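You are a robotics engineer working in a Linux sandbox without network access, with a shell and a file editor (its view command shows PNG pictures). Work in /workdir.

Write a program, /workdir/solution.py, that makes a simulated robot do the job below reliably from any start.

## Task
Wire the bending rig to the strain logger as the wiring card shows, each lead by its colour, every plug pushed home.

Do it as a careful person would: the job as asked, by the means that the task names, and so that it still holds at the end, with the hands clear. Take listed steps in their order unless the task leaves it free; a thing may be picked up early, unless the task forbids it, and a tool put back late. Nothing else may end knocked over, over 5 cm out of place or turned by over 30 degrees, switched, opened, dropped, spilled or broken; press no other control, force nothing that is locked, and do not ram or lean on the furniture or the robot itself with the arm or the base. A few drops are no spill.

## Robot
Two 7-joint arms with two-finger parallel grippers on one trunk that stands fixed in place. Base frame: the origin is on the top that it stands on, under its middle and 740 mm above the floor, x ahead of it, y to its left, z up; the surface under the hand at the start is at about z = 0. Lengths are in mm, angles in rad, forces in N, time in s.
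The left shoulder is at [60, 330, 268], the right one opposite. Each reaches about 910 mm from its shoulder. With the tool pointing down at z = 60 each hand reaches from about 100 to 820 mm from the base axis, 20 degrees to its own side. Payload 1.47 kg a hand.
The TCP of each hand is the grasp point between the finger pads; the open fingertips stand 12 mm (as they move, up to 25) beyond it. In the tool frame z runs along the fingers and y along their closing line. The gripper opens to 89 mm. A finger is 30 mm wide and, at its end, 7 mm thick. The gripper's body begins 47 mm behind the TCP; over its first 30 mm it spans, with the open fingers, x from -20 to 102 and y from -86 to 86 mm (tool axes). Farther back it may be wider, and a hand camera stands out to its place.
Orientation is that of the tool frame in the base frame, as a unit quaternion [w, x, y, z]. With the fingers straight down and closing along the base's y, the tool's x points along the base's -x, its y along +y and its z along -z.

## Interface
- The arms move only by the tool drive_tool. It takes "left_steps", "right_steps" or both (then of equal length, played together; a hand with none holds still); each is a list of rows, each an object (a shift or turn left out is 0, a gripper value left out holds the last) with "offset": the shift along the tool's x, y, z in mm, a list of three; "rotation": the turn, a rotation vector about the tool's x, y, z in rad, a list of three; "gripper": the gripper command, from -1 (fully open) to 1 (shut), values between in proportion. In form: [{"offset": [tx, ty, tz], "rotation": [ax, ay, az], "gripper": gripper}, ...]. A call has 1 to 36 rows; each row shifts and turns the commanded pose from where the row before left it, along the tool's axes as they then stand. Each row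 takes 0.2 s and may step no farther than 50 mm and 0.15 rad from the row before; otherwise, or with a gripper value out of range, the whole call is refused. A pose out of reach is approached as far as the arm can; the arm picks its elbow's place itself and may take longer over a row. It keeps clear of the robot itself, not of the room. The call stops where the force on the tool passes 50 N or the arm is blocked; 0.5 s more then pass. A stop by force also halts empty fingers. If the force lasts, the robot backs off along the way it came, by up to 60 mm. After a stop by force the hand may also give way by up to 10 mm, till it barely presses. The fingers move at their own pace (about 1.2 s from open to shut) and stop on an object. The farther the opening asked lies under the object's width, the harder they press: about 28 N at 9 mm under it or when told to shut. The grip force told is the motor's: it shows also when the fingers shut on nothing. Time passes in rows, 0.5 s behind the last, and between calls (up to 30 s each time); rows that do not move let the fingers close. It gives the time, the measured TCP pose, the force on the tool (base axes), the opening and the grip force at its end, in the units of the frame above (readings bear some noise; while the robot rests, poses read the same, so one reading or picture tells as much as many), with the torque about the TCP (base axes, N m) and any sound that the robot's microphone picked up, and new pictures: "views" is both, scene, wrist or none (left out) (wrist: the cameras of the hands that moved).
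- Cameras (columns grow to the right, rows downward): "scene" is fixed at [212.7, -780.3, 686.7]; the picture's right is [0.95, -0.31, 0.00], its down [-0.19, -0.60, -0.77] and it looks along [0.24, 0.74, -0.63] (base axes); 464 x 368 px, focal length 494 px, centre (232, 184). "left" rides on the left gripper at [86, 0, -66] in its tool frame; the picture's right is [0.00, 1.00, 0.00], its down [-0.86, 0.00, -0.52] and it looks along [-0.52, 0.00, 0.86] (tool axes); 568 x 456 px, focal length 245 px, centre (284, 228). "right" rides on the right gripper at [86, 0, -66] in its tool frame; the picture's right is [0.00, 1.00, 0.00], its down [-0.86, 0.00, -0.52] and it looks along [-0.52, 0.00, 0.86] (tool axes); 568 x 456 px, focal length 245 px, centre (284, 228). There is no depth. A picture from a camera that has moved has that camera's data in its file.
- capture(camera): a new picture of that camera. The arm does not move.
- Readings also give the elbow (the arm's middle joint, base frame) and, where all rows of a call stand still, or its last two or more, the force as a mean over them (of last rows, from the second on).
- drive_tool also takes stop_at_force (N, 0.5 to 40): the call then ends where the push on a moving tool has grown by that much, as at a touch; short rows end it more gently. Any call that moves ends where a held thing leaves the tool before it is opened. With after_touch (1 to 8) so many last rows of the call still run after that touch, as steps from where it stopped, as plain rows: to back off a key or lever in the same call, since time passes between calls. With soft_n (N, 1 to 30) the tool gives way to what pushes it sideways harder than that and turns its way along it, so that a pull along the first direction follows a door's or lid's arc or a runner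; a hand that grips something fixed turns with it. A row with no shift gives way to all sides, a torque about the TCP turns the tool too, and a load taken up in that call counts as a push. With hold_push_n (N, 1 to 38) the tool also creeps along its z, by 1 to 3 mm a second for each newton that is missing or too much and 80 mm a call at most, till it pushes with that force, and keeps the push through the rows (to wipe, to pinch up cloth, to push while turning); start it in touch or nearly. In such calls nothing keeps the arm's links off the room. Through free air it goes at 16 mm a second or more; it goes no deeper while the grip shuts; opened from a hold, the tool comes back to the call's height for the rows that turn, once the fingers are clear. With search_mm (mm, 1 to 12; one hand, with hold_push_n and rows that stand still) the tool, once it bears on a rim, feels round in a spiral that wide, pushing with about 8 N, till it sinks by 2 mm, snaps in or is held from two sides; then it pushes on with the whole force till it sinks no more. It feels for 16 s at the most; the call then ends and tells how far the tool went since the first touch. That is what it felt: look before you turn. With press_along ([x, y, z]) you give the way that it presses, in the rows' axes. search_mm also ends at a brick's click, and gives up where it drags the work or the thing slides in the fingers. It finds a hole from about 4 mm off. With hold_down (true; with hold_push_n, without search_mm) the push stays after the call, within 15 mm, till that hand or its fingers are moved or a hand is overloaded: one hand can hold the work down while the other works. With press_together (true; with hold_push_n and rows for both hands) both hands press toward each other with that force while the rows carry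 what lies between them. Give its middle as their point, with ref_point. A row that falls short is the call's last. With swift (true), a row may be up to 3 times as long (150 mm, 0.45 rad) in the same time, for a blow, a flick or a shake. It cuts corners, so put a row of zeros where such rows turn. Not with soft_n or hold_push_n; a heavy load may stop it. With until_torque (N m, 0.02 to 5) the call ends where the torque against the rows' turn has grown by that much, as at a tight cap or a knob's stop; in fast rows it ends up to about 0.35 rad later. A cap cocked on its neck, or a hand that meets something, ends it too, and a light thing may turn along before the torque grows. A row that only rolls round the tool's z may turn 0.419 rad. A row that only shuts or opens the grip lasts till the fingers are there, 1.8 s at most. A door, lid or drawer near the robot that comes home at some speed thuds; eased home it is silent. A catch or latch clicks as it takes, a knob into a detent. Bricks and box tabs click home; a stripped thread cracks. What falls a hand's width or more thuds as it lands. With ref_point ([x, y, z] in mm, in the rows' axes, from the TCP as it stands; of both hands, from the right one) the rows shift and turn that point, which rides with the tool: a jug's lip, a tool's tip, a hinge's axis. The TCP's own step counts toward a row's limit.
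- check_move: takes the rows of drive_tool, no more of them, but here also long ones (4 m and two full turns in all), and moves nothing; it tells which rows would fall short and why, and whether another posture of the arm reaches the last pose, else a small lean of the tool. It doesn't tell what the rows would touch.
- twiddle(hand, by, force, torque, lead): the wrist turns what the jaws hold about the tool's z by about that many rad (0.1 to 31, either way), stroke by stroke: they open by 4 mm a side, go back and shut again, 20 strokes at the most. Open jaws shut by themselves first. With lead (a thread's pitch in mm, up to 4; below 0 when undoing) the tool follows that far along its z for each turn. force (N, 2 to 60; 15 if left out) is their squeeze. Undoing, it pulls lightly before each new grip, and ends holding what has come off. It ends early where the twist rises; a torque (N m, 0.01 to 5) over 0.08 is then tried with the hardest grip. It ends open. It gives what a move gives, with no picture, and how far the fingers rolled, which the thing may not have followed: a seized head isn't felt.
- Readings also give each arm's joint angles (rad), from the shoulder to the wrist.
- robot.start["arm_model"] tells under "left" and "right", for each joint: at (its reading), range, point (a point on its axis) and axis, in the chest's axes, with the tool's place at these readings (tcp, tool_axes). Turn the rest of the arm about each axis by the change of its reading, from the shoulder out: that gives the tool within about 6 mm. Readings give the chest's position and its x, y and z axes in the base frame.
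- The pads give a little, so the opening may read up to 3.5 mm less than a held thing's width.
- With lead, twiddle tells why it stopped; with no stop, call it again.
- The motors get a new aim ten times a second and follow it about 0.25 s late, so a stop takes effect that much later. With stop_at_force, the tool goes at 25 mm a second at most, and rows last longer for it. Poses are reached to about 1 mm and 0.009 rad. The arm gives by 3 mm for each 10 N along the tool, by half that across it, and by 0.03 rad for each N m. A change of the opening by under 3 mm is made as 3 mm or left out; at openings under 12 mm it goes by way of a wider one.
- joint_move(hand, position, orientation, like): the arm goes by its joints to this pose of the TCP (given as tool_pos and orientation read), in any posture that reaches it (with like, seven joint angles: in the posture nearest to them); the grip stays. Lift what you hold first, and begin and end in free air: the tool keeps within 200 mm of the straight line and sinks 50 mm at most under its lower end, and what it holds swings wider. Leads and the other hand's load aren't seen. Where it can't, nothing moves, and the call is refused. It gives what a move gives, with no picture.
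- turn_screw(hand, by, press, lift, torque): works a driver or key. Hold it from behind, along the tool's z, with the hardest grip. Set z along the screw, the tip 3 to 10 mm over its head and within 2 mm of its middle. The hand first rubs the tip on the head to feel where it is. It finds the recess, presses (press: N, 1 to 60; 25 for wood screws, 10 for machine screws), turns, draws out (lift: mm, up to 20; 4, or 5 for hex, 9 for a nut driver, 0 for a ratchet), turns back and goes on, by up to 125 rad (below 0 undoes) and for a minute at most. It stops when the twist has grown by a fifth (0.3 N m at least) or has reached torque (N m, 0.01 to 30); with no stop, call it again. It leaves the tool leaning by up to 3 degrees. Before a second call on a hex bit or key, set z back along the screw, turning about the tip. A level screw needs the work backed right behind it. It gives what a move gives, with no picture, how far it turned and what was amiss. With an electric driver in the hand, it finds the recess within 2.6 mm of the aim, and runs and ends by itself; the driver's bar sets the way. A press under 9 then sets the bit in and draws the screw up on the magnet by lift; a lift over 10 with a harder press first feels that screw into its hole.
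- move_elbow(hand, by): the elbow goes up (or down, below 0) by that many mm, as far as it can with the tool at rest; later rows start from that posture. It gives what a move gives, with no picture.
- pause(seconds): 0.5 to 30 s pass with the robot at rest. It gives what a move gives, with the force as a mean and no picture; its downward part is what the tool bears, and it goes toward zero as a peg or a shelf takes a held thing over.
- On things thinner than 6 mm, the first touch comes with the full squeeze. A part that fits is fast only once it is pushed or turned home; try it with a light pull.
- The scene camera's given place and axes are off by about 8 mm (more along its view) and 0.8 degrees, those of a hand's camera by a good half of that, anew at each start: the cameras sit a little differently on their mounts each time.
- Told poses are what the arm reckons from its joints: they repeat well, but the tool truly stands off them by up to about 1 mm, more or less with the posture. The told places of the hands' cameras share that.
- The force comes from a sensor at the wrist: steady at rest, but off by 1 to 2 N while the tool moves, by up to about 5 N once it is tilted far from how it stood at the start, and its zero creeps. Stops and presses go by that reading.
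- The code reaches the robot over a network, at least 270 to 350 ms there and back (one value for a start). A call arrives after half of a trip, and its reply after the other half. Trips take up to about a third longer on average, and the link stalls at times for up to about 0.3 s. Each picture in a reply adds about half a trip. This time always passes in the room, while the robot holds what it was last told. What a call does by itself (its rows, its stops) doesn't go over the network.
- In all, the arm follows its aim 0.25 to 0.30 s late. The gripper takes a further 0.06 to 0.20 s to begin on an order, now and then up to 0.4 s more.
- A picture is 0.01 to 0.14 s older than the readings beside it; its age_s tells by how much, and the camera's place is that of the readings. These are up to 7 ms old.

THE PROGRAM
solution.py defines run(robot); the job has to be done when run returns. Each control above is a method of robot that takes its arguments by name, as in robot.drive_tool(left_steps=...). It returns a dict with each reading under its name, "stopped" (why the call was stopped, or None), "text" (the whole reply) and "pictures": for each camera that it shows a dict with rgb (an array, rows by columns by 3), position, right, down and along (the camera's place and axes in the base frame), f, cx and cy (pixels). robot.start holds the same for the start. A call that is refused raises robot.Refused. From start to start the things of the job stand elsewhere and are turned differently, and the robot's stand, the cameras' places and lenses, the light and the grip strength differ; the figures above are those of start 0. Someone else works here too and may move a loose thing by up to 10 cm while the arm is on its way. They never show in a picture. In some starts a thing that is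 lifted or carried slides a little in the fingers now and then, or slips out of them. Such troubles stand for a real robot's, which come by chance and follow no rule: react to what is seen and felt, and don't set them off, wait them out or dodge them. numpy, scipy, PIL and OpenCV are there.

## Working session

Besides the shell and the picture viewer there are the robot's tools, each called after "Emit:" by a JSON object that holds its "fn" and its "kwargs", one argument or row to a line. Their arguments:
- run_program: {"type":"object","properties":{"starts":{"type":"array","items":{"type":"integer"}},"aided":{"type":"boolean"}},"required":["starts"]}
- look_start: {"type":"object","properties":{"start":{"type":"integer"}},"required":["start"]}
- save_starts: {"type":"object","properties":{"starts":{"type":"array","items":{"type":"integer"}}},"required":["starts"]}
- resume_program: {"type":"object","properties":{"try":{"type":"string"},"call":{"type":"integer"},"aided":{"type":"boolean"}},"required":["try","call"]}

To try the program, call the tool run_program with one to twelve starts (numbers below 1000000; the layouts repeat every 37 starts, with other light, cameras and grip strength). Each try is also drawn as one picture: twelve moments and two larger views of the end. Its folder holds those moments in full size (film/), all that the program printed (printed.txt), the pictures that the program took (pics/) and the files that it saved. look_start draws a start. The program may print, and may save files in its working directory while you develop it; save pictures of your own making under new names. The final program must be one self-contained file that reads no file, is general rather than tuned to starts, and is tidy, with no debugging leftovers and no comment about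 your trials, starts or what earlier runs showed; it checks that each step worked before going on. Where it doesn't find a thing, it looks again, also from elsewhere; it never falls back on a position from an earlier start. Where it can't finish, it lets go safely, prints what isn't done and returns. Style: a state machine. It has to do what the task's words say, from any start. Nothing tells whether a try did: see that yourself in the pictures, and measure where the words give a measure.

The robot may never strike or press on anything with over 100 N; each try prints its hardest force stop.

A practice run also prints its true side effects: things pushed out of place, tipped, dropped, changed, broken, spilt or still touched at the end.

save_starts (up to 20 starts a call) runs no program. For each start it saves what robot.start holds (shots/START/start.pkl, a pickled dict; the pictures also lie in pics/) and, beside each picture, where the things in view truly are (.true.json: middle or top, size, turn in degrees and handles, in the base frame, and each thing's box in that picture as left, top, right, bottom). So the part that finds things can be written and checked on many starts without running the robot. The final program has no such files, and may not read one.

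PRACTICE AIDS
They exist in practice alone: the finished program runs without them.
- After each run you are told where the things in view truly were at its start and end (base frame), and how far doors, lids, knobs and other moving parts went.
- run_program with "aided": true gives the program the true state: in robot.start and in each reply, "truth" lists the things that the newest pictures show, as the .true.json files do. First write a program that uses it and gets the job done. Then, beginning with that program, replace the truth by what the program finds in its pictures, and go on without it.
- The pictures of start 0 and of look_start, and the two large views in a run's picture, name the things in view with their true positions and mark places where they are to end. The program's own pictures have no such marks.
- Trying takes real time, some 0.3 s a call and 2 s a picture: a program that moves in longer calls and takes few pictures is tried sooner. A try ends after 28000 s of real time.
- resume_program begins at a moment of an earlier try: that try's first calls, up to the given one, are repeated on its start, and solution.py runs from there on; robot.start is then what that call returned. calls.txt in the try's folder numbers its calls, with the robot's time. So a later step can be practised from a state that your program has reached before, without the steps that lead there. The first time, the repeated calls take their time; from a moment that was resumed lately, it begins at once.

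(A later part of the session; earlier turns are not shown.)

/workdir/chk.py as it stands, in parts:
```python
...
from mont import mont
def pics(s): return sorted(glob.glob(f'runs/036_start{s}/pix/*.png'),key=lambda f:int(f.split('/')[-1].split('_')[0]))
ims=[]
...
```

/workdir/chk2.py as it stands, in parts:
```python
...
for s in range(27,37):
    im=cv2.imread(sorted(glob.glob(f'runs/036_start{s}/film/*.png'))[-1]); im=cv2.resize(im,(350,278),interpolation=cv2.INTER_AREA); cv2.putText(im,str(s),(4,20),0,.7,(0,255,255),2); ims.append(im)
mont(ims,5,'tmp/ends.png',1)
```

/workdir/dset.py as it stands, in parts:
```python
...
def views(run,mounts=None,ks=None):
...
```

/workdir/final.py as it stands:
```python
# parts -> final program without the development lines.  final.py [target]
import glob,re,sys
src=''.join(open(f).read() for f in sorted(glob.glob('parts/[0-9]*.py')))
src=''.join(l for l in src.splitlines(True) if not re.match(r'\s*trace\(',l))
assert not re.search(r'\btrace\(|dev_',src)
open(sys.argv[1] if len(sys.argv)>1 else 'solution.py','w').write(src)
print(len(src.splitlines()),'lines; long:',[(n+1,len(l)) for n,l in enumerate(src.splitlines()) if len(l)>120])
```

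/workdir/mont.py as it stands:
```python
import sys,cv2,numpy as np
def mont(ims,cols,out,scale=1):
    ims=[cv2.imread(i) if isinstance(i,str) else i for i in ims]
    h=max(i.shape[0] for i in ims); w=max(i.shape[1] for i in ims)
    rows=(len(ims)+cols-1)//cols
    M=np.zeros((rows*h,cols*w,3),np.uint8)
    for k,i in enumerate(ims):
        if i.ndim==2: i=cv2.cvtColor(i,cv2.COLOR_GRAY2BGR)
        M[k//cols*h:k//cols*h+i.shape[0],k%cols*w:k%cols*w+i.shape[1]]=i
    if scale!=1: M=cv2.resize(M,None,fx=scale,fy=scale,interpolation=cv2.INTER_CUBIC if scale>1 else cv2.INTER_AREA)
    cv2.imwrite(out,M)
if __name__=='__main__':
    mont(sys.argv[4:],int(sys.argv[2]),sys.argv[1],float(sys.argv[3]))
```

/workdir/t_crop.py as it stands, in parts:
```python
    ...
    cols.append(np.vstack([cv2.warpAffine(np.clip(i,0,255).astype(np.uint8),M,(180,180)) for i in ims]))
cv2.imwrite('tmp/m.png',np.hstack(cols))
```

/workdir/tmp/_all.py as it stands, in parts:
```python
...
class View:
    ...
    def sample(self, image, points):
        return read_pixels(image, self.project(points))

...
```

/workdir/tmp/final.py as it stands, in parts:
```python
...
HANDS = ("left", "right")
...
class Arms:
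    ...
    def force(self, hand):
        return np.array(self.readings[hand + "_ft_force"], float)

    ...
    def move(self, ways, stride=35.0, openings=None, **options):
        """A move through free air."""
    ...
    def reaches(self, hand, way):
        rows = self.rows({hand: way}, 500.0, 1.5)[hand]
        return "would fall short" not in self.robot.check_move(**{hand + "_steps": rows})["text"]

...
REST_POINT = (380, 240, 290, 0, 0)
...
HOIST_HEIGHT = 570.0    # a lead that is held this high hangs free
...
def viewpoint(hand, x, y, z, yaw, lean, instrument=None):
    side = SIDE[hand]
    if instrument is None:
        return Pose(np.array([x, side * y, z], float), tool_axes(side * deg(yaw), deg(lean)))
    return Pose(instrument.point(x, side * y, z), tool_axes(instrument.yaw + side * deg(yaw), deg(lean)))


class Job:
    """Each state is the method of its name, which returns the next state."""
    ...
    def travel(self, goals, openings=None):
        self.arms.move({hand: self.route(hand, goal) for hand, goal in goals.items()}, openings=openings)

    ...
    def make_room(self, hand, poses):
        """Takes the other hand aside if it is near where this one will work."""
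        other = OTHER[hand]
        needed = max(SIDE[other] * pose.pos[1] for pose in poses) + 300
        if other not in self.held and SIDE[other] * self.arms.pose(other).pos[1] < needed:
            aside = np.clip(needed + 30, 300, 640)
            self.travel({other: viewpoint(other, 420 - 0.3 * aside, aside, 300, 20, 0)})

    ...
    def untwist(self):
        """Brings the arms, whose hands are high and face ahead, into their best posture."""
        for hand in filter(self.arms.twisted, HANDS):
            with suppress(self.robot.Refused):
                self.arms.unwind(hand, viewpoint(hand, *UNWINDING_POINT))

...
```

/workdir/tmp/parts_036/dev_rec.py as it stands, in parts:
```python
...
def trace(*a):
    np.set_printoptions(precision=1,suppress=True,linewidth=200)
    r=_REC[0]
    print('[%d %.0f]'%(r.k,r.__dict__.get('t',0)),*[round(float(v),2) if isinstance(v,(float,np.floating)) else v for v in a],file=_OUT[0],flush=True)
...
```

```bash
cd /workdir && cat > seats.py <<'E'
# seats.py RUN: the last four inspection pictures of each try, and the last film frames
import cv2,glob,numpy as np,sys
from mont import mont
R=sorted(glob.glob(f'runs/{sys.argv[1]}_start*'),key=lambda r:int(r.split('start')[1]))
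def pics(r): return sorted(glob.glob(r+'/pix/*.png'),key=lambda f:int(f.split('/')[-1].split('_')[0]))
for n in range(0,len(R),6):
    ims=[]
    for r in R[n:n+6]:
        for f in pics(r)[-4:]:
            im=(255*(cv2.imread(f)/255)**.75).astype(np.uint8)[160:265,184:384][::-1,::-1]; im=cv2.resize(im,None,fx=1.8,fy=1.8,interpolation=cv2.INTER_CUBIC); cv2.putText(im,r.split('start')[1],(4,184),0,.55,(255,0,255),2); ims.append(im)
    mont(ims,4,f'tmp/seat{n//6}.png',1)
ims=[]
for r in R:
    im=cv2.imread(sorted(glob.glob(r+'/film/*.png'))[-1]); im=cv2.resize(im,(350,278),interpolation=cv2.INTER_AREA); cv2.putText(im,r.split('start')[1],(4,20),0,.7,(0,255,255),2); ims.append(im)
mont(ims,4,'tmp/ends.png',1)
E
python3 seats.py 042; grep 'yellow\|HOIST\|hoisted\|second\|INSERTED\|CAUGHT\|INTERR\|SNAG' runs/042_start8054/out.txt | grep -v 'seat \|seen yellow\|lead ' | cut -c1-150 | head -150
```

```text
[58 78] choose yellow right None 36.74
[59 78] shift options yellow right 194 [('ends', 'l', 'l', 1.0, 9.0)]
[61 88] PIC close yellow left [(array([-0.7, -0.9]), 0, 83)]
[63 95] down yellow left ends cost 1.0 touched True off [ 0.8 -0.4  0.1] [ 0.3 -0.6  1.4]
[79 135] choose yellow right None 51.26
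[82 135] shift options yellow right 76 [('ends', 'r', 'r', 1.6, 8.2), ('cord', 'r', 'r', 2.3, 6.7), ('ends', 'l', 'l', 1.3, 4.9)]
[84 146] PIC close yellow right [(array([-0.8, -1.4]), 0, 83)]
[86 153] down yellow right ends cost 1.48 touched True off [1.2 0.  1.1] [-0.1 -0.1  1. ]
[102 186] choose yellow right ('right', 23, 2.9) 106.9
[102 186] choose yellow left ('left', 26, 0.0) 257.14
[125 238] choose yellow right ('right', 26, 4.23) 100.15
[128 238] shift options yellow right 26 [('ends', 'r', 'r', 3.4, 0.7), ('cord', 'r', 'r', 3.7, -3.7), ('ends', 'l', 'l', 1.3, -0.5)]
[130 249] PIC close yellow right [(array([-0.5, -1.6]), 1, 86)]
[132 256] down yellow right ends cost 1.55 touched True off [0.8 0.2 0.6] [0.3 0.4 0.6]
[147 286] choose yellow right None 102.45
[150 286] shift options yellow right 37 [('ends', 'r', 'r', 3.9, 5.4), ('cord', 'r', 'r', 3.4, 4.1), ('ends', 'l', 'l', 1.3, -2.8)]
[152 296] PIC close yellow right [(array([-0.8, -1.3]), -1, 86)]
[154 303] down yellow right ends cost 1.65 touched True off [0.7 0.7 0.5] [0.1 0.6 0.7]
[203 401] INSERTED blue left True [-3.4 -2.1 -5.3]
[223 435] INSERTED blue right True [-3.6  0.8 -4.3]
[316 632] INSERTED white left True [-1.9 -1.9 -3.8]
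[376 762] INSERTED white right True [-2.8  0.6 -5.4]
[420 843] INSERTED green right True [-3.3  0.8 -5.1]
[432 863] INSERTED green left True [-2.3 -0.8 -4.7]
[445 876] shift options yellow right 171 [('ends', 'r', 'l', 4.2, 2.3), ('cord', 'r', 'r', 2.9, 3.6), ('ends', 'l', 'l', 1.3, 1.3)]
[449 896] down yellow right cord cost 2.87 touched True off [ 0.6 -0.3  0.5] [ 0.2 -0.1  0.1]
[468 937] shift options yellow right 184 [('cord', 'r', 'r', 2.5, 3.3), ('ends', 'l', 'l', 1.4, -1.9)]
[471 953] down yellow right cord cost 2.51 touched True off [-0.   0.4  0.6] [ 0.5  0.1 -0.1]
[475 962] CAUGHT [178.5  34.1  41.6] [ 4.6 -1.3 -0.6]
[490 986] shift options yellow right 172 [('cord', 'r', 'r', 2.8, 1.2), ('ends', 'l', 'l', 1.3, -2.1)]
[493 1002] down yellow right cord cost 2.81 touched True off [-0.3  0.9  0.1] [ 0.7 -0.5  0. ]
[540 1101] INSERTED orange right True [-2.9  2.2 -2.5]
[561 1136] INSERTED orange left True [-6.5 -3.3 -5.1]
[620 1253] shift options yellow right 164 [('ends', 'r', 'r', 2.1, 4.8), ('cord', 'r', 'r', 2.8, 2.3), ('ends', 'l', 'l', 1.5, -1.6)]
[622 1264] PIC close yellow right [(array([0.7, 0.3]), 1, 77), (array([-52.9,  -1.6]), -3, 48)]
[624 1272] down yellow right ends cost 1.47 touched True off [-0.3  1.2  0.5] [ 0.4 -0.1  0.5]
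[628 1283] CAUGHT [313.6 -14.8  91.5] [ 3.7  0.9 -1.4]
[643 1308] shift options yellow right 212 [('cord', 'r', 'r', 2.9, 2.1), ('ends', 'l', 'l', 1.5, -1.9)]
[646 1324] down yellow right cord cost 2.87 touched True off [ 0.3  0.1 -0.2] [ 0.3 -0.2 -0.2]
[664 1356] shift options yellow right 223 [('cord', 'r', 'r', 2.8, 2.1), ('ends', 'l', 'l', 1.4, -2.1)]
[667 1372] down yellow right cord cost 2.81 touched True off [-0.2 -0.2 -0.2] [ 0.6 -1.2  0.2]
[733 1516] INSERTED red right True [-2.7  0.6 -4.1]
[751 1548] INSERTED red left False [-3.3  0.5 -3.6]
[778 1590] choose yellow right None 114.8
[780 1590] shift options yellow right 226 [('cord', 'r', 'r', 2.5, 8.3), ('ends', 'l', 'l', 1.5, -1.7)]
[783 1604] down yellow right cord cost 2.45 touched True off [0.6 0.1 0.5] [ 0.3 -0.5  0.1]
[787 1612] CAUGHT [191.  -43.1  42.2] [ 4.9  1.5 -0.7]
[799 1635] choose yellow right None 125.27
[801 1635] shift options yellow right 276 [('cord', 'r', 'r', 2.5, 7.9), ('ends', 'l', 'l', 1.1, -1.6)]
[804 1650] down yellow right cord cost 2.51 touched True off [-0.3  0.7  0.3] [ 0.9 -0.5 -0.5]
[808 1658] CAUGHT [179.  -41.1  41.8] [ 4.7  0.6 -0.6]
[820 1681] choose yellow right None 123.29
[822 1681] shift options yellow right 273 [('cord', 'r', 'r', 2.6, 7.3), ('ends', 'l', 'l', 1.5, -2.2)]
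[825 1695] down yellow right cord cost 2.63 touched True off [0.7 0.8 0.2] [ 0.7 -1.   0. ]
[829 1705] CAUGHT [157.2 -55.   40.7] [ 4.8  0.7 -0.4]
[840 1729] choose yellow right None 126.55
[842 1729] shift options yellow right 289 [('cord', 'r', 'r', 2.3, 7.6), ('ends', 'l', 'l', 1.5, -2.3)]
[845 1743] down yellow right cord cost 2.33 touched True off [ 0.3 -0.3  0. ] [ 0.7 -0.7 -0.6]
[849 1751] CAUGHT [219.5 -64.7  41.6] [ 4.7  1.3 -0.6]
[860 1776] choose yellow right None 127.58
[862 1776] shift options yellow right 280 [('cord', 'r', 'r', 2.5, 7.2), ('ends', 'l', 'l', 1.4, -2.6)]
[865 1790] down yellow right cord cost 2.45 touched True off [0.4 0.4 0.3] [ 0.7 -1.3  0.2]
[869 1799] CAUGHT [203.  -87.8  42.4] [ 3.9  1.7 -0.4]
[883 1826] choose yellow right None 124.92
[883 1826] choose yellow left ('left', 30, 1.3) 249.02
[885 1826] shift options yellow left 15 [('ends', 'l', 'l', 1.5, 0.3), ('cord', 'l', 'l', 2.1, -0.5)]
[887 1834] PIC close yellow left [(array([-0.6,  1.1]), 0, 86)]
[889 1842] down yellow left ends cost 1.3 touched True off [-0.4 -1.2  0.1] [-0.6  0.5 -0.1]
[906 1878] choose yellow right None 123.6
[906 1878] choose yellow left ('left', 26, 0.0) 229.72
[908 1882] PIC close yellow left [(array([-0.1, -0.2]), 1, 86)]
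[910 1891] down yellow left barrel cost 0.0 touched True off [ 0.9  0.4 -0.6] [-0.5  0.7 -0.2]
[915 1899] STATE HOIST
[917 1922] PIC hoisted left [170.   48.  568.9] [-0.2  0.4 -2. ] 
[931 1977] choose yellow right None 127.92
[933 1977] shift options yellow right 308 [('cord', 'r', 'r', 2.4, 8.4), ('ends', 'l', 'l', 1.3, -1.4)]
[936 1992] down yellow right cord cost 2.39 touched True off [0.9 0.8 0.4] [ 0.6 -1.1  0.4]
[940 2000] CAUGHT [218.5  30.3  40.9] [ 5.1 -2.3 -1.1]
[952 2023] choose yellow right None 127.84
[954 2023] shift options yellow right 292 [('cord', 'r', 'r', 2.5, 7.8), ('ends', 'l', 'l', 1.2, -1.6)]
[957 2038] down yellow right cord cost 2.51 touched True off [ 0.9 -0.   0.1] [ 0.  -0.3 -0.5]
[961 2047] CAUGHT [197.   40.6  40.9] [ 4.8 -2.3 -0.7]
[973 2070] choose yellow right None 127.88
[975 2070] shift options yellow right 309 [('cord', 'r', 'r', 2.3, 7.8), ('ends', 'l', 'l', 1.2, -2.0)]
[978 2085] down yellow right cord cost 2.33 touched True off [0.2 0.8 0.1] [ 0.3 -0.8 -0.5]
[982 2093] CAUGHT [214.   10.   41.2] [ 4.8 -1.7 -1. ]
[994 2116] choose yellow right None 129.51
[996 2116] shift options yellow right 335 [('cord', 'r', 'r', 2.8, 6.8), ('ends', 'l', 'l', 1.3, -2.3)]
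[1000 2135] down yellow right cord cost 2.75 touched True off [ 0.4 -0.3 -0.3] [ 0.7 -0.8 -0.2]
[1004 2148] CAUGHT [155.3 -45.   41.5] [ 5.2  1.3 -0.7]
[1017 2172] choose yellow right None 129.03
[1017 2172] choose yellow left ('left', 30, 1.3) 228.91
[1019 2172] shift options yellow left 6 [('ends', 'l', 'l', 1.6, -0.2), ('cord', 'l', 'l', 2.4, -2.3)]
[1021 2180] PIC close yellow left [(array([0.9, 1.7]), -1, 83)]
[1023 2186] down yellow left barrel cost 0.0 touched False off [ 0.2  0.2 13.8] [-0.6 -0.1 -1.1]
[1038 2209] choose yellow right None 127.67
[1038 2209] choose yellow left ('left', 30, 3.3) 228.4
[1040 2209] shift options yellow left 5 [('ends', 'l', 'l', 1.7, 1.2), ('cord', 'l', 'l', 2.4, -0.4)]
[1042 2217] PIC close yellow left [(array([0.3, 1.3]), 0, 82)]
[1044 2226] down yellow left ends cost 1.26 touched True off [0.3 0.4 0.7] [-1.   0.1  0. ]
[1061 2260] choose yellow right None 128.74
[1061 2260] choose yellow left ('left', 26, 0.0) 205.89
[1063 2265] PIC close yellow left [(array([-0.5,  0.7]), -1, 83)]
[1065 2273] down yellow left barrel cost 0.0 touched True off [-0.   0.3 -0.5] [-0.4  0.1  0.1]
[1070 2282] STATE HOIST
[1072 2306] PIC hoisted left [169.2  49.8 569.7] [-0.2  0.1 -1.4] 
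[1086 2366] second round [('yellow', 'left'), ('yellow', 'right')]
[1095 2379] choose yellow right None 134.95
[1097 2379] shift options yellow right 383 [('cord', 'r', 'r', 2.6, 8.1), ('ends', 'l', 'l', 1.3, -1.3)]
[1101 2398] down yellow right cord cost 2.57 touched True off [-0.  -1.2  0.3] [ 0.8 -0.4 -0.5]
[1105 2409] CAUGHT [181.2  57.6  39.9] [ 4.8 -1.6 -1. ]
[1117 2433] choose yellow right None 134.06
[1119 2433] shift options yellow right 388 [('cord', 'r', 'r', 4.5, 6.0), ('ends', 'l', 'l', 1.3, -1.7)]
[1122 2449] down yellow right cord cost 4.45 touched True off [ 0.4 -0.5 -0.1] [ 0.6 -0.3 -0.6]
[1126 2457] CAUGHT [191.8  27.7  41.2] [ 5.2 -1.6 -1.3]
[1138 2481] choose yellow right None 134.78
[1140 2481] shift options yellow right 392 [('cord', 'r', 'r', 3.0, 5.5), ('ends', 'l', 'l', 1.3, -2.0)]
[1144 2500] down yellow right cord cost 3.05 touched True off [-1.   0.6 -0.6] [ 0.2 -0.2 -0.7]
[1160 2539] choose yellow right None 131.94
[1161 2539] shift options yellow right 386 [('ends', 'l', 'l', 1.5, -2.5)]
[1161 2539] choose yellow left ('left', 26, 0.0) 250.43
[1163 2546] PIC close yellow left [(array([1. , 0.6]), -1, 79)]
[1165 2553] down yellow left barrel cost 0.0 touched True off [ 0.5 -0.2 -0.3] [-0.6  0.  -0.9]
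[1170 2562] STATE HOIST
[1172 2584] PIC hoisted left [169.6  49.7 569.6] [-0.5  0.1 -2.4] 
[1186 2639] choose yellow right None 146.95
[1188 2639] shift options yellow right 401 [('cord', 'r', 'r', 2.6, 7.4), ('ends', 'l', 'l', 1.2, -0.2)]
[1192 2659] down yellow right cord cost 2.63 touched True off [-0.8  0.3 -0.6] [ 0.5  0.3 -0.2]
[1210 2698] choose yellow left ('left', 30, 1.3) 235.72
[1213 2698] shift options yellow left 9 [('ends', 'l', 'l', 1.5, -0.2), ('cord', 'l', 'l', 2.3, -1.6), ('ends', 'r', 'r', 1.0, -1.6)]
[1213 2698] choose yellow right ('right', 30, 1.3) 236.87
[1215 2709] PIC close yellow left [(array([0.5, 1.3]), 0, 82)]
[1217 2715] down yellow left barrel cost 0.1 touched False off [ 0.   0.1 14.6] [-0.9  0.  -1.3]
[1230 2737] choose yellow left ('left', 30, 3.37) 235.38
[1233 2737] shift options yellow left 10 [('ends', 'l', 'l', 1.6, 1.8), ('cord', 'l', 'l', 2.3, -0.7), ('ends', 'r', 'r', 1.0, -2.0)]
[1235 2746] PIC close yellow left [(array([0.1, 0.1]), -1, 82)]
[1237 2754] down yellow left ends cost 1.23 touched True off [0.9 0.1 0.9] [-1.2  0.   0.6]
[1255 2788] choose yellow left ('left', 26, 0.0) 211.59
[1255 2788] choose yellow right ('right', 30, 1.3) 236.04
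[1257 2795] PIC close yellow left [(array([1.1, 0.4]), 0, 83), (array([-50.8, -38.9]), 63, 48)]
[1259 2802] down yellow left barrel cost 0.0 touched True off [-0.4 -0.5 -0.3] [-0.5  0.4 -0.5]
[1263 2807] PIC close yellow right [(array([-0.5, -0.6]), 0, 84)]
[1265 2814] down yellow right barrel cost 1.3 touched True off [-0.6 -0.2 -0.5] [ 1.4 -0.1  0.5]
[1272 2824] tilt yellow left 0.0 [  0.  -5. -10.]
[1273 2824] tilt yellow right 0.0 [ 0.  5. 10.]
[1275 2835] PIC held yellow left track True [-0.4 -0.2  0. ] hold [-7.7  0.  20.6] seen [-7.5 -0.4 21.8] 3.72 0.57 gap 13.5 
[1275 2835] fit yellow False 7.03
[1289 2859] INSERTED yellow left True [-3.9 -1.9 -3.6]
[1293 2864] PIC held yellow right track True [-0.4 -0.2  0. ] hold [-7.4 -0.  20.8] seen [-7.5  0.1 20.8] 3.86 0.55 gap 13.5 
[1293 2864] fit yellow False 2.29
```

View /workdir/tmp/seat0.png

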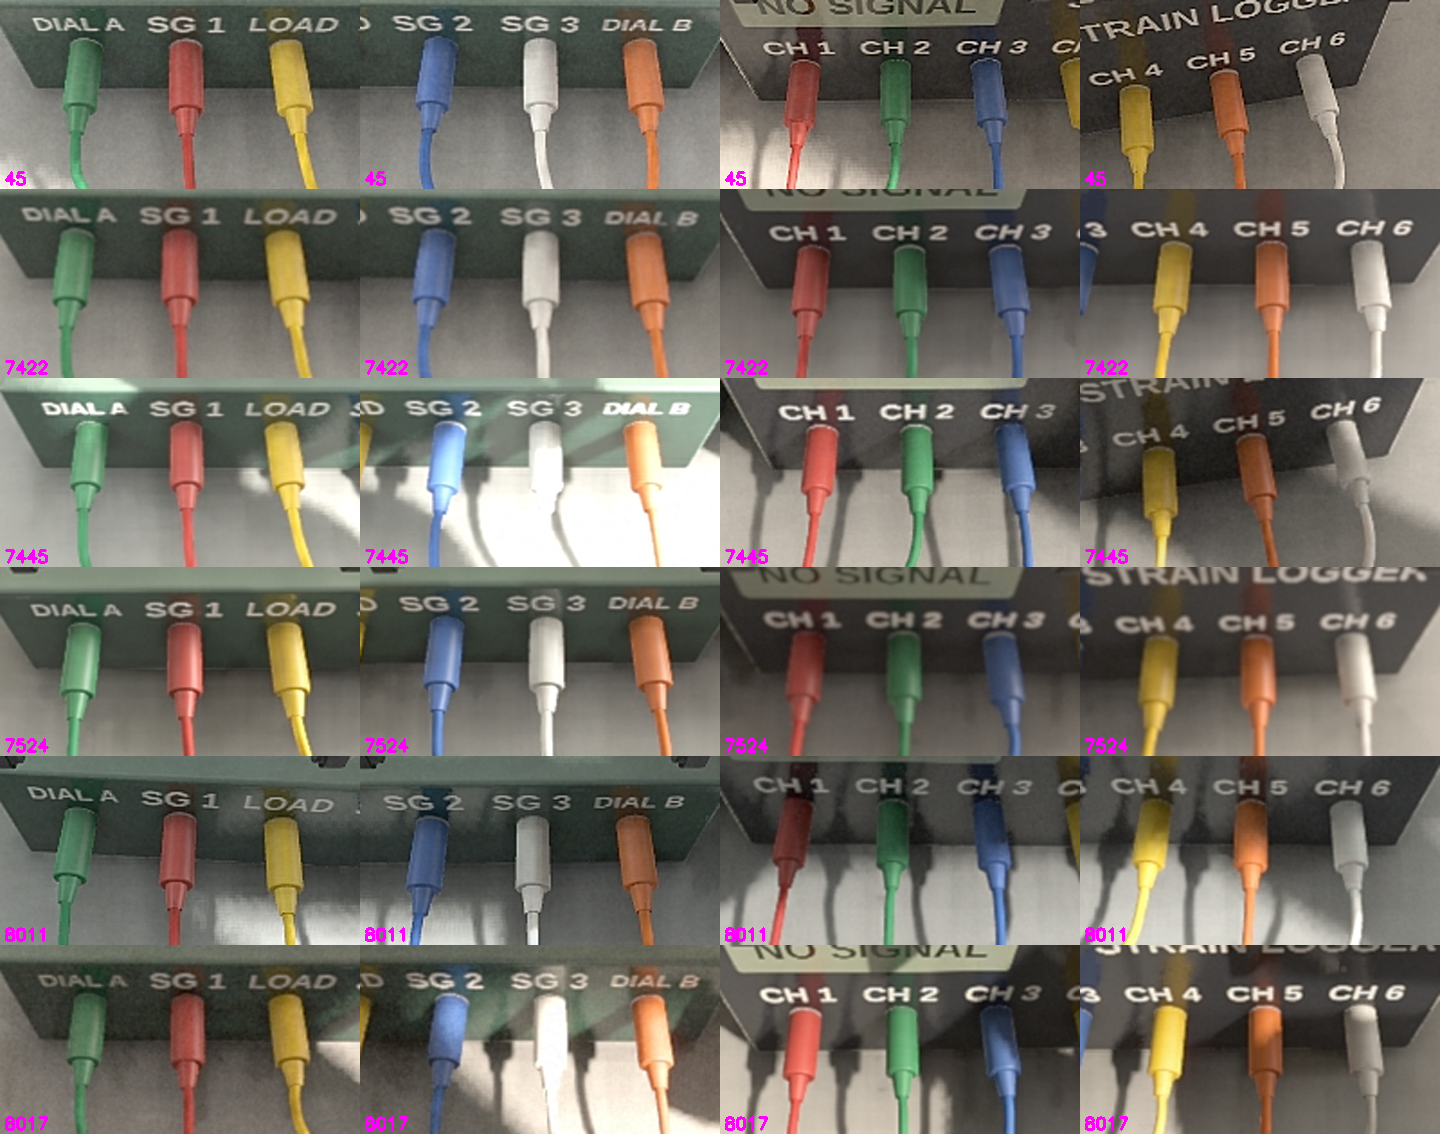

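View /workdir/tmp/seat1.png

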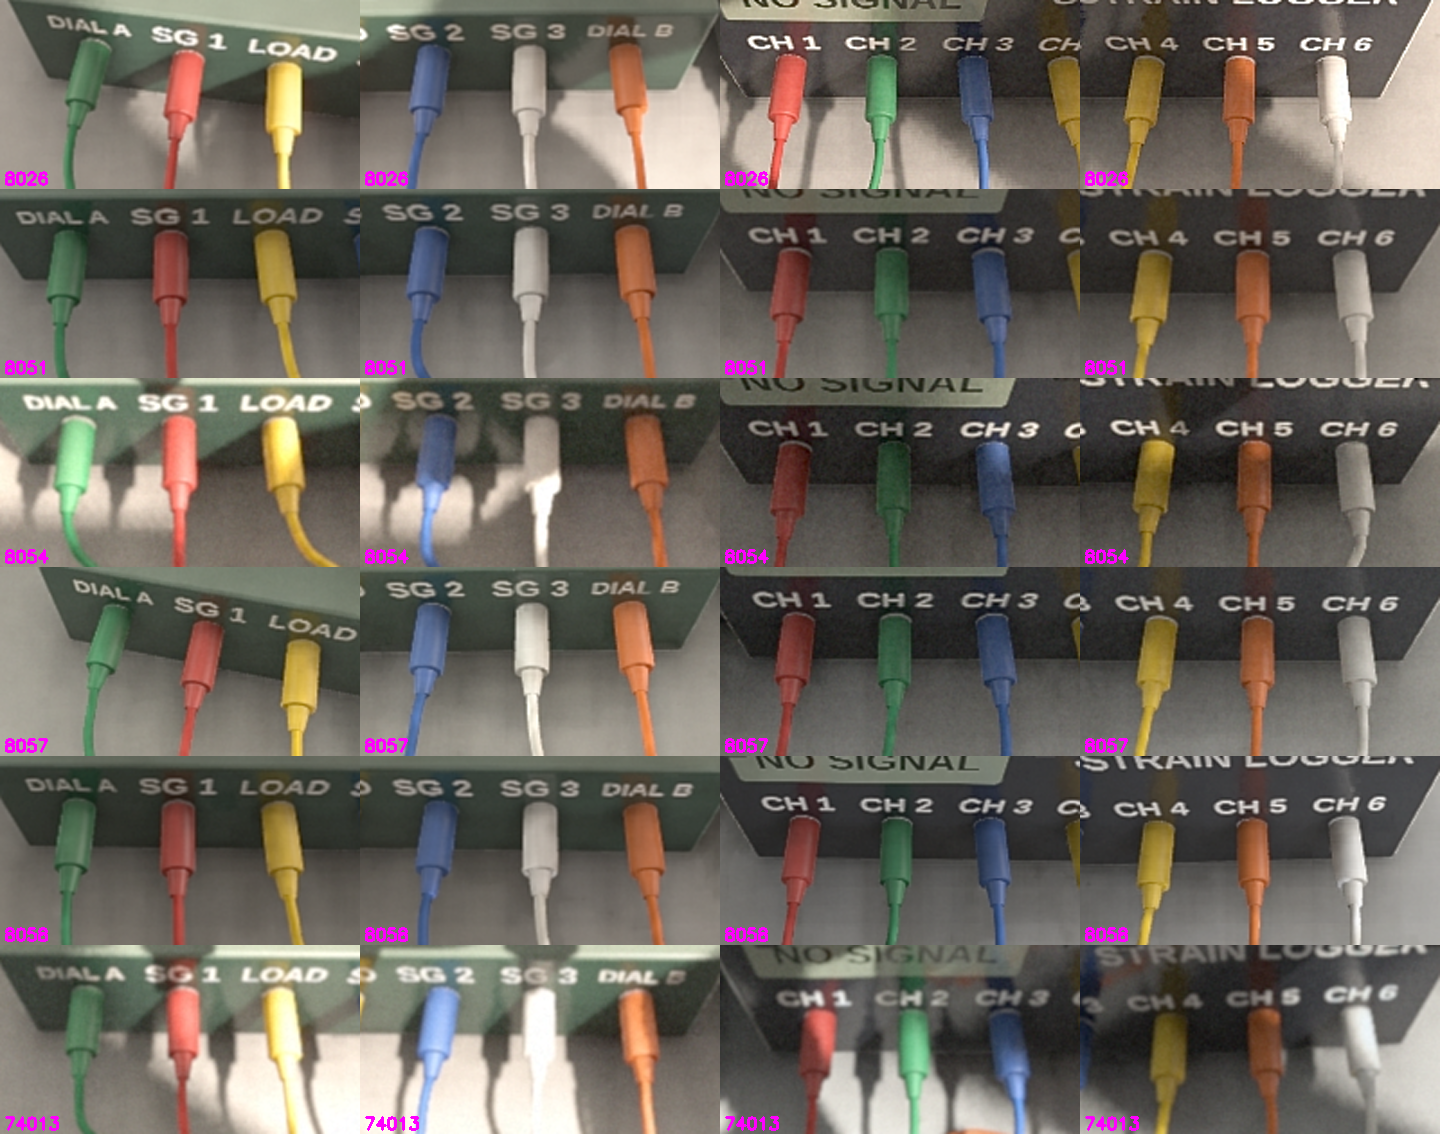

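```bash
cd /workdir && grep 'seen yellow' runs/042_start8054/out.txt | awk 'NR%2==1' | cut -c1-90; sed -n '/^\[914 /,/^\[931 /p' runs/042_start8054/out.txt | cut -c1-140; python3 - <<'E'
from dset import *
from mont import mont
r='runs/042_start8054'
seen={int(m[1]):eval(m[2]) for l in open(r+'/out.txt') if (m:=re.match(r'\[(\d+) \d+\] seen yellow (.*)',l))}
ims=[]
for k0 in (170,440,465,615,640,775,880,930,1094,1185):
    k=min(seen,key=lambda k:abs(k-k0)); P=np.r_[seen[k][1][:2],7.]
    V=[d for d in views(r,ks=set(range(k-9,k+1))) if d['view'].sample(d['view'].unhidden,P[None])[0]>.99]
    v=min(V,key=lambda d:np.linalg.norm(d['view'].pos-P))['view']
    y,x=np.meshgrid(np.arange(110,-110,-.7),np.arange(110,-110,-.7)); im=v.sample(v.rgb,P+np.dstack([x,y,0*x]))[...,::-1].astype(np.uint8).copy(); cv2.putText(im,str(k),(4,18),0,.6,(255,0,255),2); ims.append(im)
for f in sorted(glob.glob(r+'/pix/*scene.png'))[1:]: ims.append(cv2.resize(cv2.imread(f)[:,48:416],(315,315)))
mont(ims,5,'tmp/m.png',1)
E
```

```text
[58 78] seen yellow [(418, 265, 88, 80), (396, -258, -92, 81)]
[100 186] seen yellow [(261, 425, 105, 82), (341, -91, -92, 78)]
[146 286] seen yellow [(256, 444, 98, 82), (348, -64, -95, 82)]
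[231 448] seen yellow [(262, 414, 103, 82), (263, -86, -117, 83)]
[285 572] seen yellow [(263, 415, 104, 82), (265, -87, -121, 85)]
[352 713] seen yellow [(290, 384, 106, 83), (253, -102, -138, 84)]
[440 876] seen yellow [(293, 399, 97, 83), (268, -84, -145, 83)]
[486 986] seen yellow [(266, 365, 52, 83), (326, -12, -22, 82)]
[571 1152] seen yellow [(271, 348, 50, 83), (355, -7, 7, 82)]
[615 1253] seen yellow [(271, 348, 51, 83), (356, -7, 8, 81)]
[660 1356] seen yellow [(269, 349, 50, 84), (338, -5, 33, 81)]
[701 1450] seen yellow [(261, 335, 65, 84), (335, -3, 43, 79)]
[798 1635] seen yellow [(259, 326, 64, 81), (326, -12, 29, 77)]
[840 1729] seen yellow [(236, 285, 53, 82), (325, -15, 19, 78)]
[882 1826] seen yellow [(232, 278, 64, 83), (326, -23, 37, 72)]
[930 1977] seen yellow [(286, 451, 63, 83), (322, -28, -12, 64)]
[972 2070] seen yellow [(283, 427, 36, 83), (323, -20, -24, 76)]
[1015 2172] seen yellow [(252, 298, 26, 82), (322, -19, 9, 75)]
[1060 2260] seen yellow [(276, 310, 27, 82), (322, -18, 10, 75)]
[1116 2433] seen yellow [(281, 408, 19, 81), (321, -18, -27, 78)]
[1159 2539] seen yellow [(236, 196, 11, 81), (324, -7, 40, 73)]
[1207 2698] seen yellow [(246, 277, 21, 81), (215, -43, 30, 85)]
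[1253 2788] seen yellow [(271, 272, 17, 81), (216, -44, 25, 85)]
```

View /workdir/tmp/m.png

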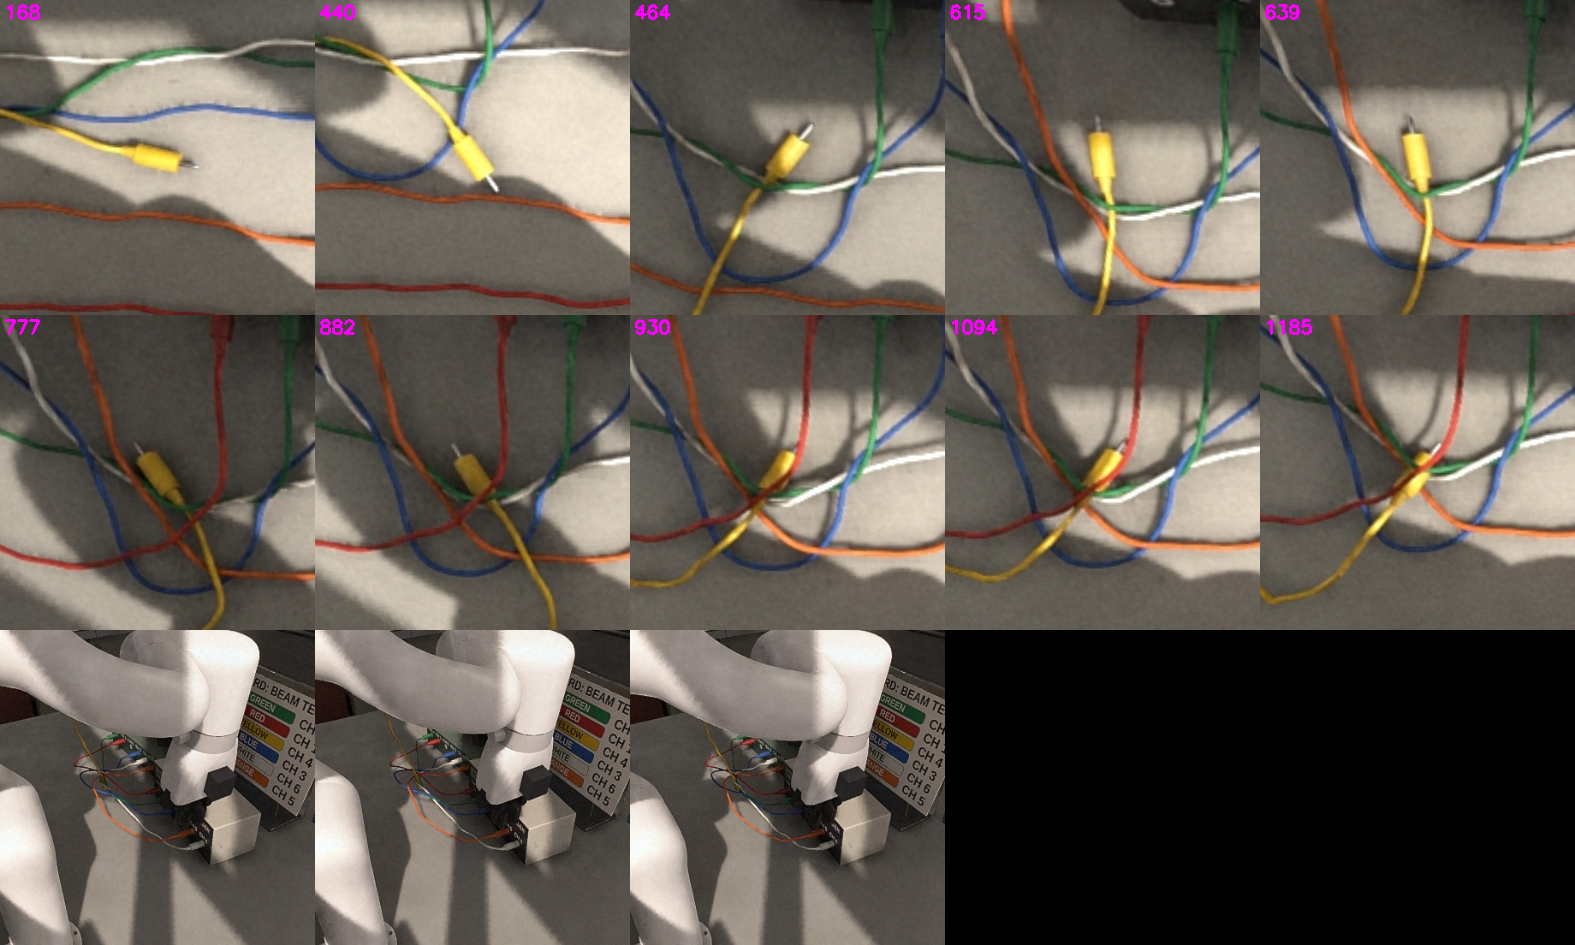

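```bash
cd /workdir && cp -r parts tmp/parts_042 && python3 final.py tmp/final_042.py; cat parts/dev_rec.py | head -50; cat > tmp/x_high.py <<'E'


def _exp(self):
    self.untwist()
    for hand in HANDS:
        for x in (140, 210, 280):
            top = viewpoint(hand, x, 50, HOIST_HEIGHT, 90, 0)
            self.make_room(hand, [top])
            self.travel({hand: viewpoint(hand, 290, 300, 120, 90, 0)})
            self.travel({hand: top})
            trace('top', hand, x, self.arms.readings[hand + "_joint angles"])
            for y, lean in ((50, 0), (50, -25), (50, -45), (0, -45), (-40, -60), (120, 40)):
                trace('  ', y, lean, [z for z in range(600, 801, 40) if self.arms.reaches(hand, [viewpoint(hand, x, y, z, 90, lean)])])
            peak = viewpoint(hand, x, 10, 720, 90, -45)
            if self.arms.reaches(hand, [peak, top]):
                self.arms.move({hand: [peak]}, 10)
                trace('peak', self.arms.readings[hand + "_joint angles"], self.arms.readings[hand + "_elbow"], self.arms.force(hand))
                self.arms.move({hand: [top]}, 10)
                trace('back', self.arms.readings[hand + "_joint angles"], self.arms.readings[hand + "_elbow"], self.arms.force(hand))
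        self.travel({hand: viewpoint(hand, *REST_POINT)})


Job.run = _exp
E
cat parts/[0-9]*.py tmp/x_high.py parts/dev_rec.py > solution.py; python3 -c "import solution"
```

```text
2124 lines; long: []


import pickle as _pickle, sys as _sys, time as _time, traceback as _tb
class _Rec:
    def __init__(s, robot):
        s.r=robot; s.Refused=robot.Refused; s.n={}; s.f=open('log.pkl','wb'); s.k=0
        s.start=robot.start; s.dump('start',{},robot.start); s.truth=robot.start.get('truth')
    def dump(s,name,kw,r):
        r=dict(r); pics={}
        for c,p in (r.get('pictures') or {}).items():
            pics[c]={k:v for k,v in p.items() if k!='rgb'}; pics[c]['idx']=s.n.get(c,0); s.n[c]=s.n.get(c,0)+1
        r['pictures']=pics; _pickle.dump((name,kw,r),s.f); s.f.flush()
    def __getattr__(s,name):
        def f(**kw):
            s.k+=1
            if s.__dict__.get('t',0)>3400: raise SystemError('dev time cap')
            try: r=getattr(s.r,name)(**kw)
            except s.Refused as e:
                s.dump(name,kw,{'refused':str(e)}); trace('REFUSED',name,str(e)[:200]); raise
            s.dump(name,kw,r); s.truth=r.get('truth',s.truth); s.t=r.get('time',s.__dict__.get('t',0))
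            if r.get('heard'): trace('heard',r['heard'])
            st=r.get('stopped')
            if st and 'as much as was asked' not in st and 'sank and bears' not in st: trace('STOP',st[:130])
            return r
        return f
_REC=[None]; _OUT=[None]
def trace(*a):
    np.set_printoptions(precision=1,suppress=True,linewidth=200)
    r=_REC[0]
    print('[%d %.0f]'%(r.k,r.__dict__.get('t',0)),*[round(float(v),2) if isinstance(v,(float,np.floating)) else v for v in a],file=_OUT[0],flush=True)
def dev_save(job):
    _pickle.dump((job.arms.mounts,{h:i.place for h,i in job.bench.instruments.items()}),open('cal.pkl','wb'))
def dev_hold(colour,pose):
    T=[t for t in _REC[0].truth or [] if t['name']==colour+' plug']
    if not T: return ''
    t=min(T,key=lambda t:np.linalg.norm(pose.pos-t['centre']))
    return 'TRUE %s %s'%(pose.to_tool(t['centre'])+[1.5,0,0],t['tilt'])
_run=run
def run(robot):
    _OUT[0]=open('out.txt','w'); _REC[0]=_Rec(robot); t=_time.time()
    try: _run(_REC[0])
    except Exception: trace('CRASH',_tb.format_exc()); print('CRASH',_tb.format_exc()[-300:])
    trace('END real %.0f cpu %.0f'%(_time.time()-t,_time.process_time()))
```

Emit:
{"fn": "run_program", "kwargs": {
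  "starts": [8017]
}}

```text
start 8017: the program ran to its end; ended at 188 s after 250 calls; force stops 0; side effects: none; picture: runs/043_start8017/film.png
truly, at the start (base frame, mm): green lead middle [379.0, -109.0, 4.0]; green plug middle [430.0, 150.0, 7.0], turned -5.0 degrees; green plug middle [311.0, -364.0, 7.0], turned 170.0 degrees; red lead middle [173.0, -9.0, 3.0]; red plug middle [182.0, 256.0, 7.0], turned -2.0 degrees; red plug middle [165.0, -273.0, 7.0], turned -3.0 degrees; yellow lead middle [409.0, 3.0, 3.0]; yellow plug middle [417.0, 267.0, 7.0], turned 178.0 degrees; yellow plug middle [397.0, -261.0, 7.0], turned -4.0 degrees; blue lead middle [318.0, 9.0, 3.0]; blue plug middle [327.0, 274.0, 7.0], turned -2.0 degrees; blue plug middle [307.0, -256.0, 7.0], turned 178.0 degrees; white lead middle [364.0, -14.0, 4.0]; white plug middle [364.0, 250.0, 7.0], turned 180.0 degrees; white plug middle [377.0, -277.0, 7.0], turned -2.0 degrees; orange lead middle [249.0, 5.0, 3.0]
truly, at the end (base frame, mm): green lead middle [379.0, -109.0, 4.0]; green plug middle [430.0, 150.0, 7.0], turned -5.0 degrees; green plug middle [311.0, -364.0, 7.0], turned 170.0 degrees; red lead middle [173.0, -9.0, 3.0]; red plug middle [182.0, 256.0, 7.0], turned -2.0 degrees; red plug middle [165.0, -273.0, 7.0], turned -3.0 degrees; yellow lead middle [409.0, 3.0, 3.0]; yellow plug middle [417.0, 267.0, 7.0], turned 178.0 degrees; yellow plug middle [397.0, -261.0, 7.0], turned -4.0 degrees; blue lead middle [318.0, 9.0, 3.0]; blue plug middle [327.0, 274.0, 7.0], turned -2.0 degrees; blue plug middle [307.0, -256.0, 7.0], turned 178.0 degrees; white lead middle [364.0, -14.0, 4.0]; white plug middle [364.0, 250.0, 7.0], turned 180.0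 degrees; white plug middle [377.0, -277.0, 7.0], turned -2.0 degrees; orange lead middle [249.0, 5.0, 3.0]
```

```bash
cd /workdir && cat runs/043_start8017/out.txt 2>/dev/null | head -100; ls runs | tail -5; ls runs/043_start8017
```

```text
[3 10] top left 140 [0.531, -0.332, 0.473, 1.262, 0.182, 2.171, -0.485]
[9 10]    50 0 [600]
[15 10]    50 -25 [600, 640, 680]
[21 10]    50 -45 [600, 640, 680, 720, 760]
[27 10]    0 -45 [600, 640, 680, 720, 760]
[33 10]    -40 -60 [600, 640, 680, 720, 760, 800]
[39 10]    120 40 [600]
[41 27] peak [0.56, -0.482, 0.173, 1.253, 0.637, 1.724, -0.522] [-20.9, 369.9, 552.0] [ 0.1 -0.1 -0.4]
[42 31] back [0.541, -0.337, 0.463, 1.271, 0.178, 2.157, -0.487] [3.0, 337.0, 559.9] [-0.3  0.2  0.5]
[44 40] top left 210 [0.571, -0.202, 0.372, 1.178, 0.086, 2.152, -0.588]
[50 40]    50 0 [600]
[56 40]    50 -25 [600, 640, 680]
[62 40]    50 -45 [600, 640, 680, 720, 760]
[68 40]    0 -45 [600, 640, 680, 720, 760]
[74 40]    -40 -60 [600, 640, 680, 720, 760, 800]
[80 40]    120 40 [600]
[82 57] peak [0.546, -0.353, 0.087, 1.171, 0.651, 1.74, -0.625] [13.0, 353.0, 561.0] [ 0.1  0.  -0.4]
[83 61] back [0.565, -0.208, 0.379, 1.185, 0.089, 2.15, -0.586] [39.1, 319.9, 565.0] [0.2 0.1 0. ]
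[85 70] top left 280 [0.581, -0.054, 0.295, 1.037, 0.021, 2.155, -0.682]
[91 70]    50 0 [600]
[97 70]    50 -25 [600, 640, 680]
[103 70]    50 -45 [600, 640, 680, 720, 760]
[109 70]    0 -45 [600, 640, 680, 720]
[115 70]    -40 -60 [600, 640, 680, 720, 760, 800]
[121 70]    120 40 []
[123 86] peak [0.463, -0.182, 0.056, 1.012, 0.689, 1.787, -0.71] [57.8, 327.9, 566.0] [ 0.   0.1 -0.6]
[124 91] back [0.565, -0.065, 0.312, 1.052, 0.021, 2.143, -0.686] [77.1, 299.8, 564.0] [ 0.2 -0.3 -0.1]
[128 104] top right 140 [0.529, -0.33, 0.466, 1.257, 0.183, 2.175, -0.494]
[134 104]    50 0 [600]
[140 104]    50 -25 [600, 640, 680]
[146 104]    50 -45 [600, 640, 680, 720, 760]
[152 104]    0 -45 [600, 640, 680, 720, 760]
[158 104]    -40 -60 [600, 640, 680, 720, 760, 800]
[164 104]    120 40 [600]
[166 121] peak [0.557, -0.49, 0.175, 1.264, 0.644, 1.717, -0.525] [-22.9, -371.1, 551.2] [ 0.2 -0.7 -0.2]
[167 125] back [0.539, -0.332, 0.469, 1.26, 0.175, 2.169, -0.485] [3.9, -336.1, 560.0] [ 0.2 -0.5  0.2]
[169 134] top right 210 [0.559, -0.195, 0.382, 1.168, 0.091, 2.159, -0.586]
[175 134]    50 0 [600]
[181 134]    50 -25 [600, 640, 680]
[187 134]    50 -45 [600, 640, 680, 720, 760]
[193 134]    0 -45 [600, 640, 680, 720, 760]
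[199 134]    -40 -60 [600, 640, 680, 720, 760, 800]
[205 134]    120 40 [600]
[207 150] peak [0.534, -0.354, 0.099, 1.169, 0.649, 1.738, -0.627] [12.1, -351.9, 560.9] [ 0.3 -0.8  0.1]
[208 154] back [0.552, -0.211, 0.382, 1.187, 0.098, 2.15, -0.592] [38.1, -320.9, 565.1] [-0.1 -0.4  0.3]
[210 163] top right 280 [0.588, -0.056, 0.297, 1.042, 0.012, 2.154, -0.681]
[216 163]    50 0 [600]
[222 163]    50 -25 [600, 640, 680]
[228 163]    50 -45 [600, 640, 680, 720, 760]
[234 163]    0 -45 [600, 640, 680, 720]
[240 163]    -40 -60 [600, 640, 680, 720, 760, 800]
[246 163]    120 40 []
[248 180] peak [0.466, -0.171, 0.054, 0.998, 0.688, 1.791, -0.703] [59.9, -327.0, 566.2] [ 0.1 -1.   0.5]
[249 184] back [0.572, -0.063, 0.305, 1.049, 0.021, 2.147, -0.684] [78.1, -300.1, 564.0] [ 0.  -0.7  0.2]
[250 188] END real 189 cpu 2
042_start8051
042_start8054
042_start8057
042_start8058
043_start8017
calls.txt
film
film.png
log.pkl
out.txt
pics
printed.txt
solution.py
```

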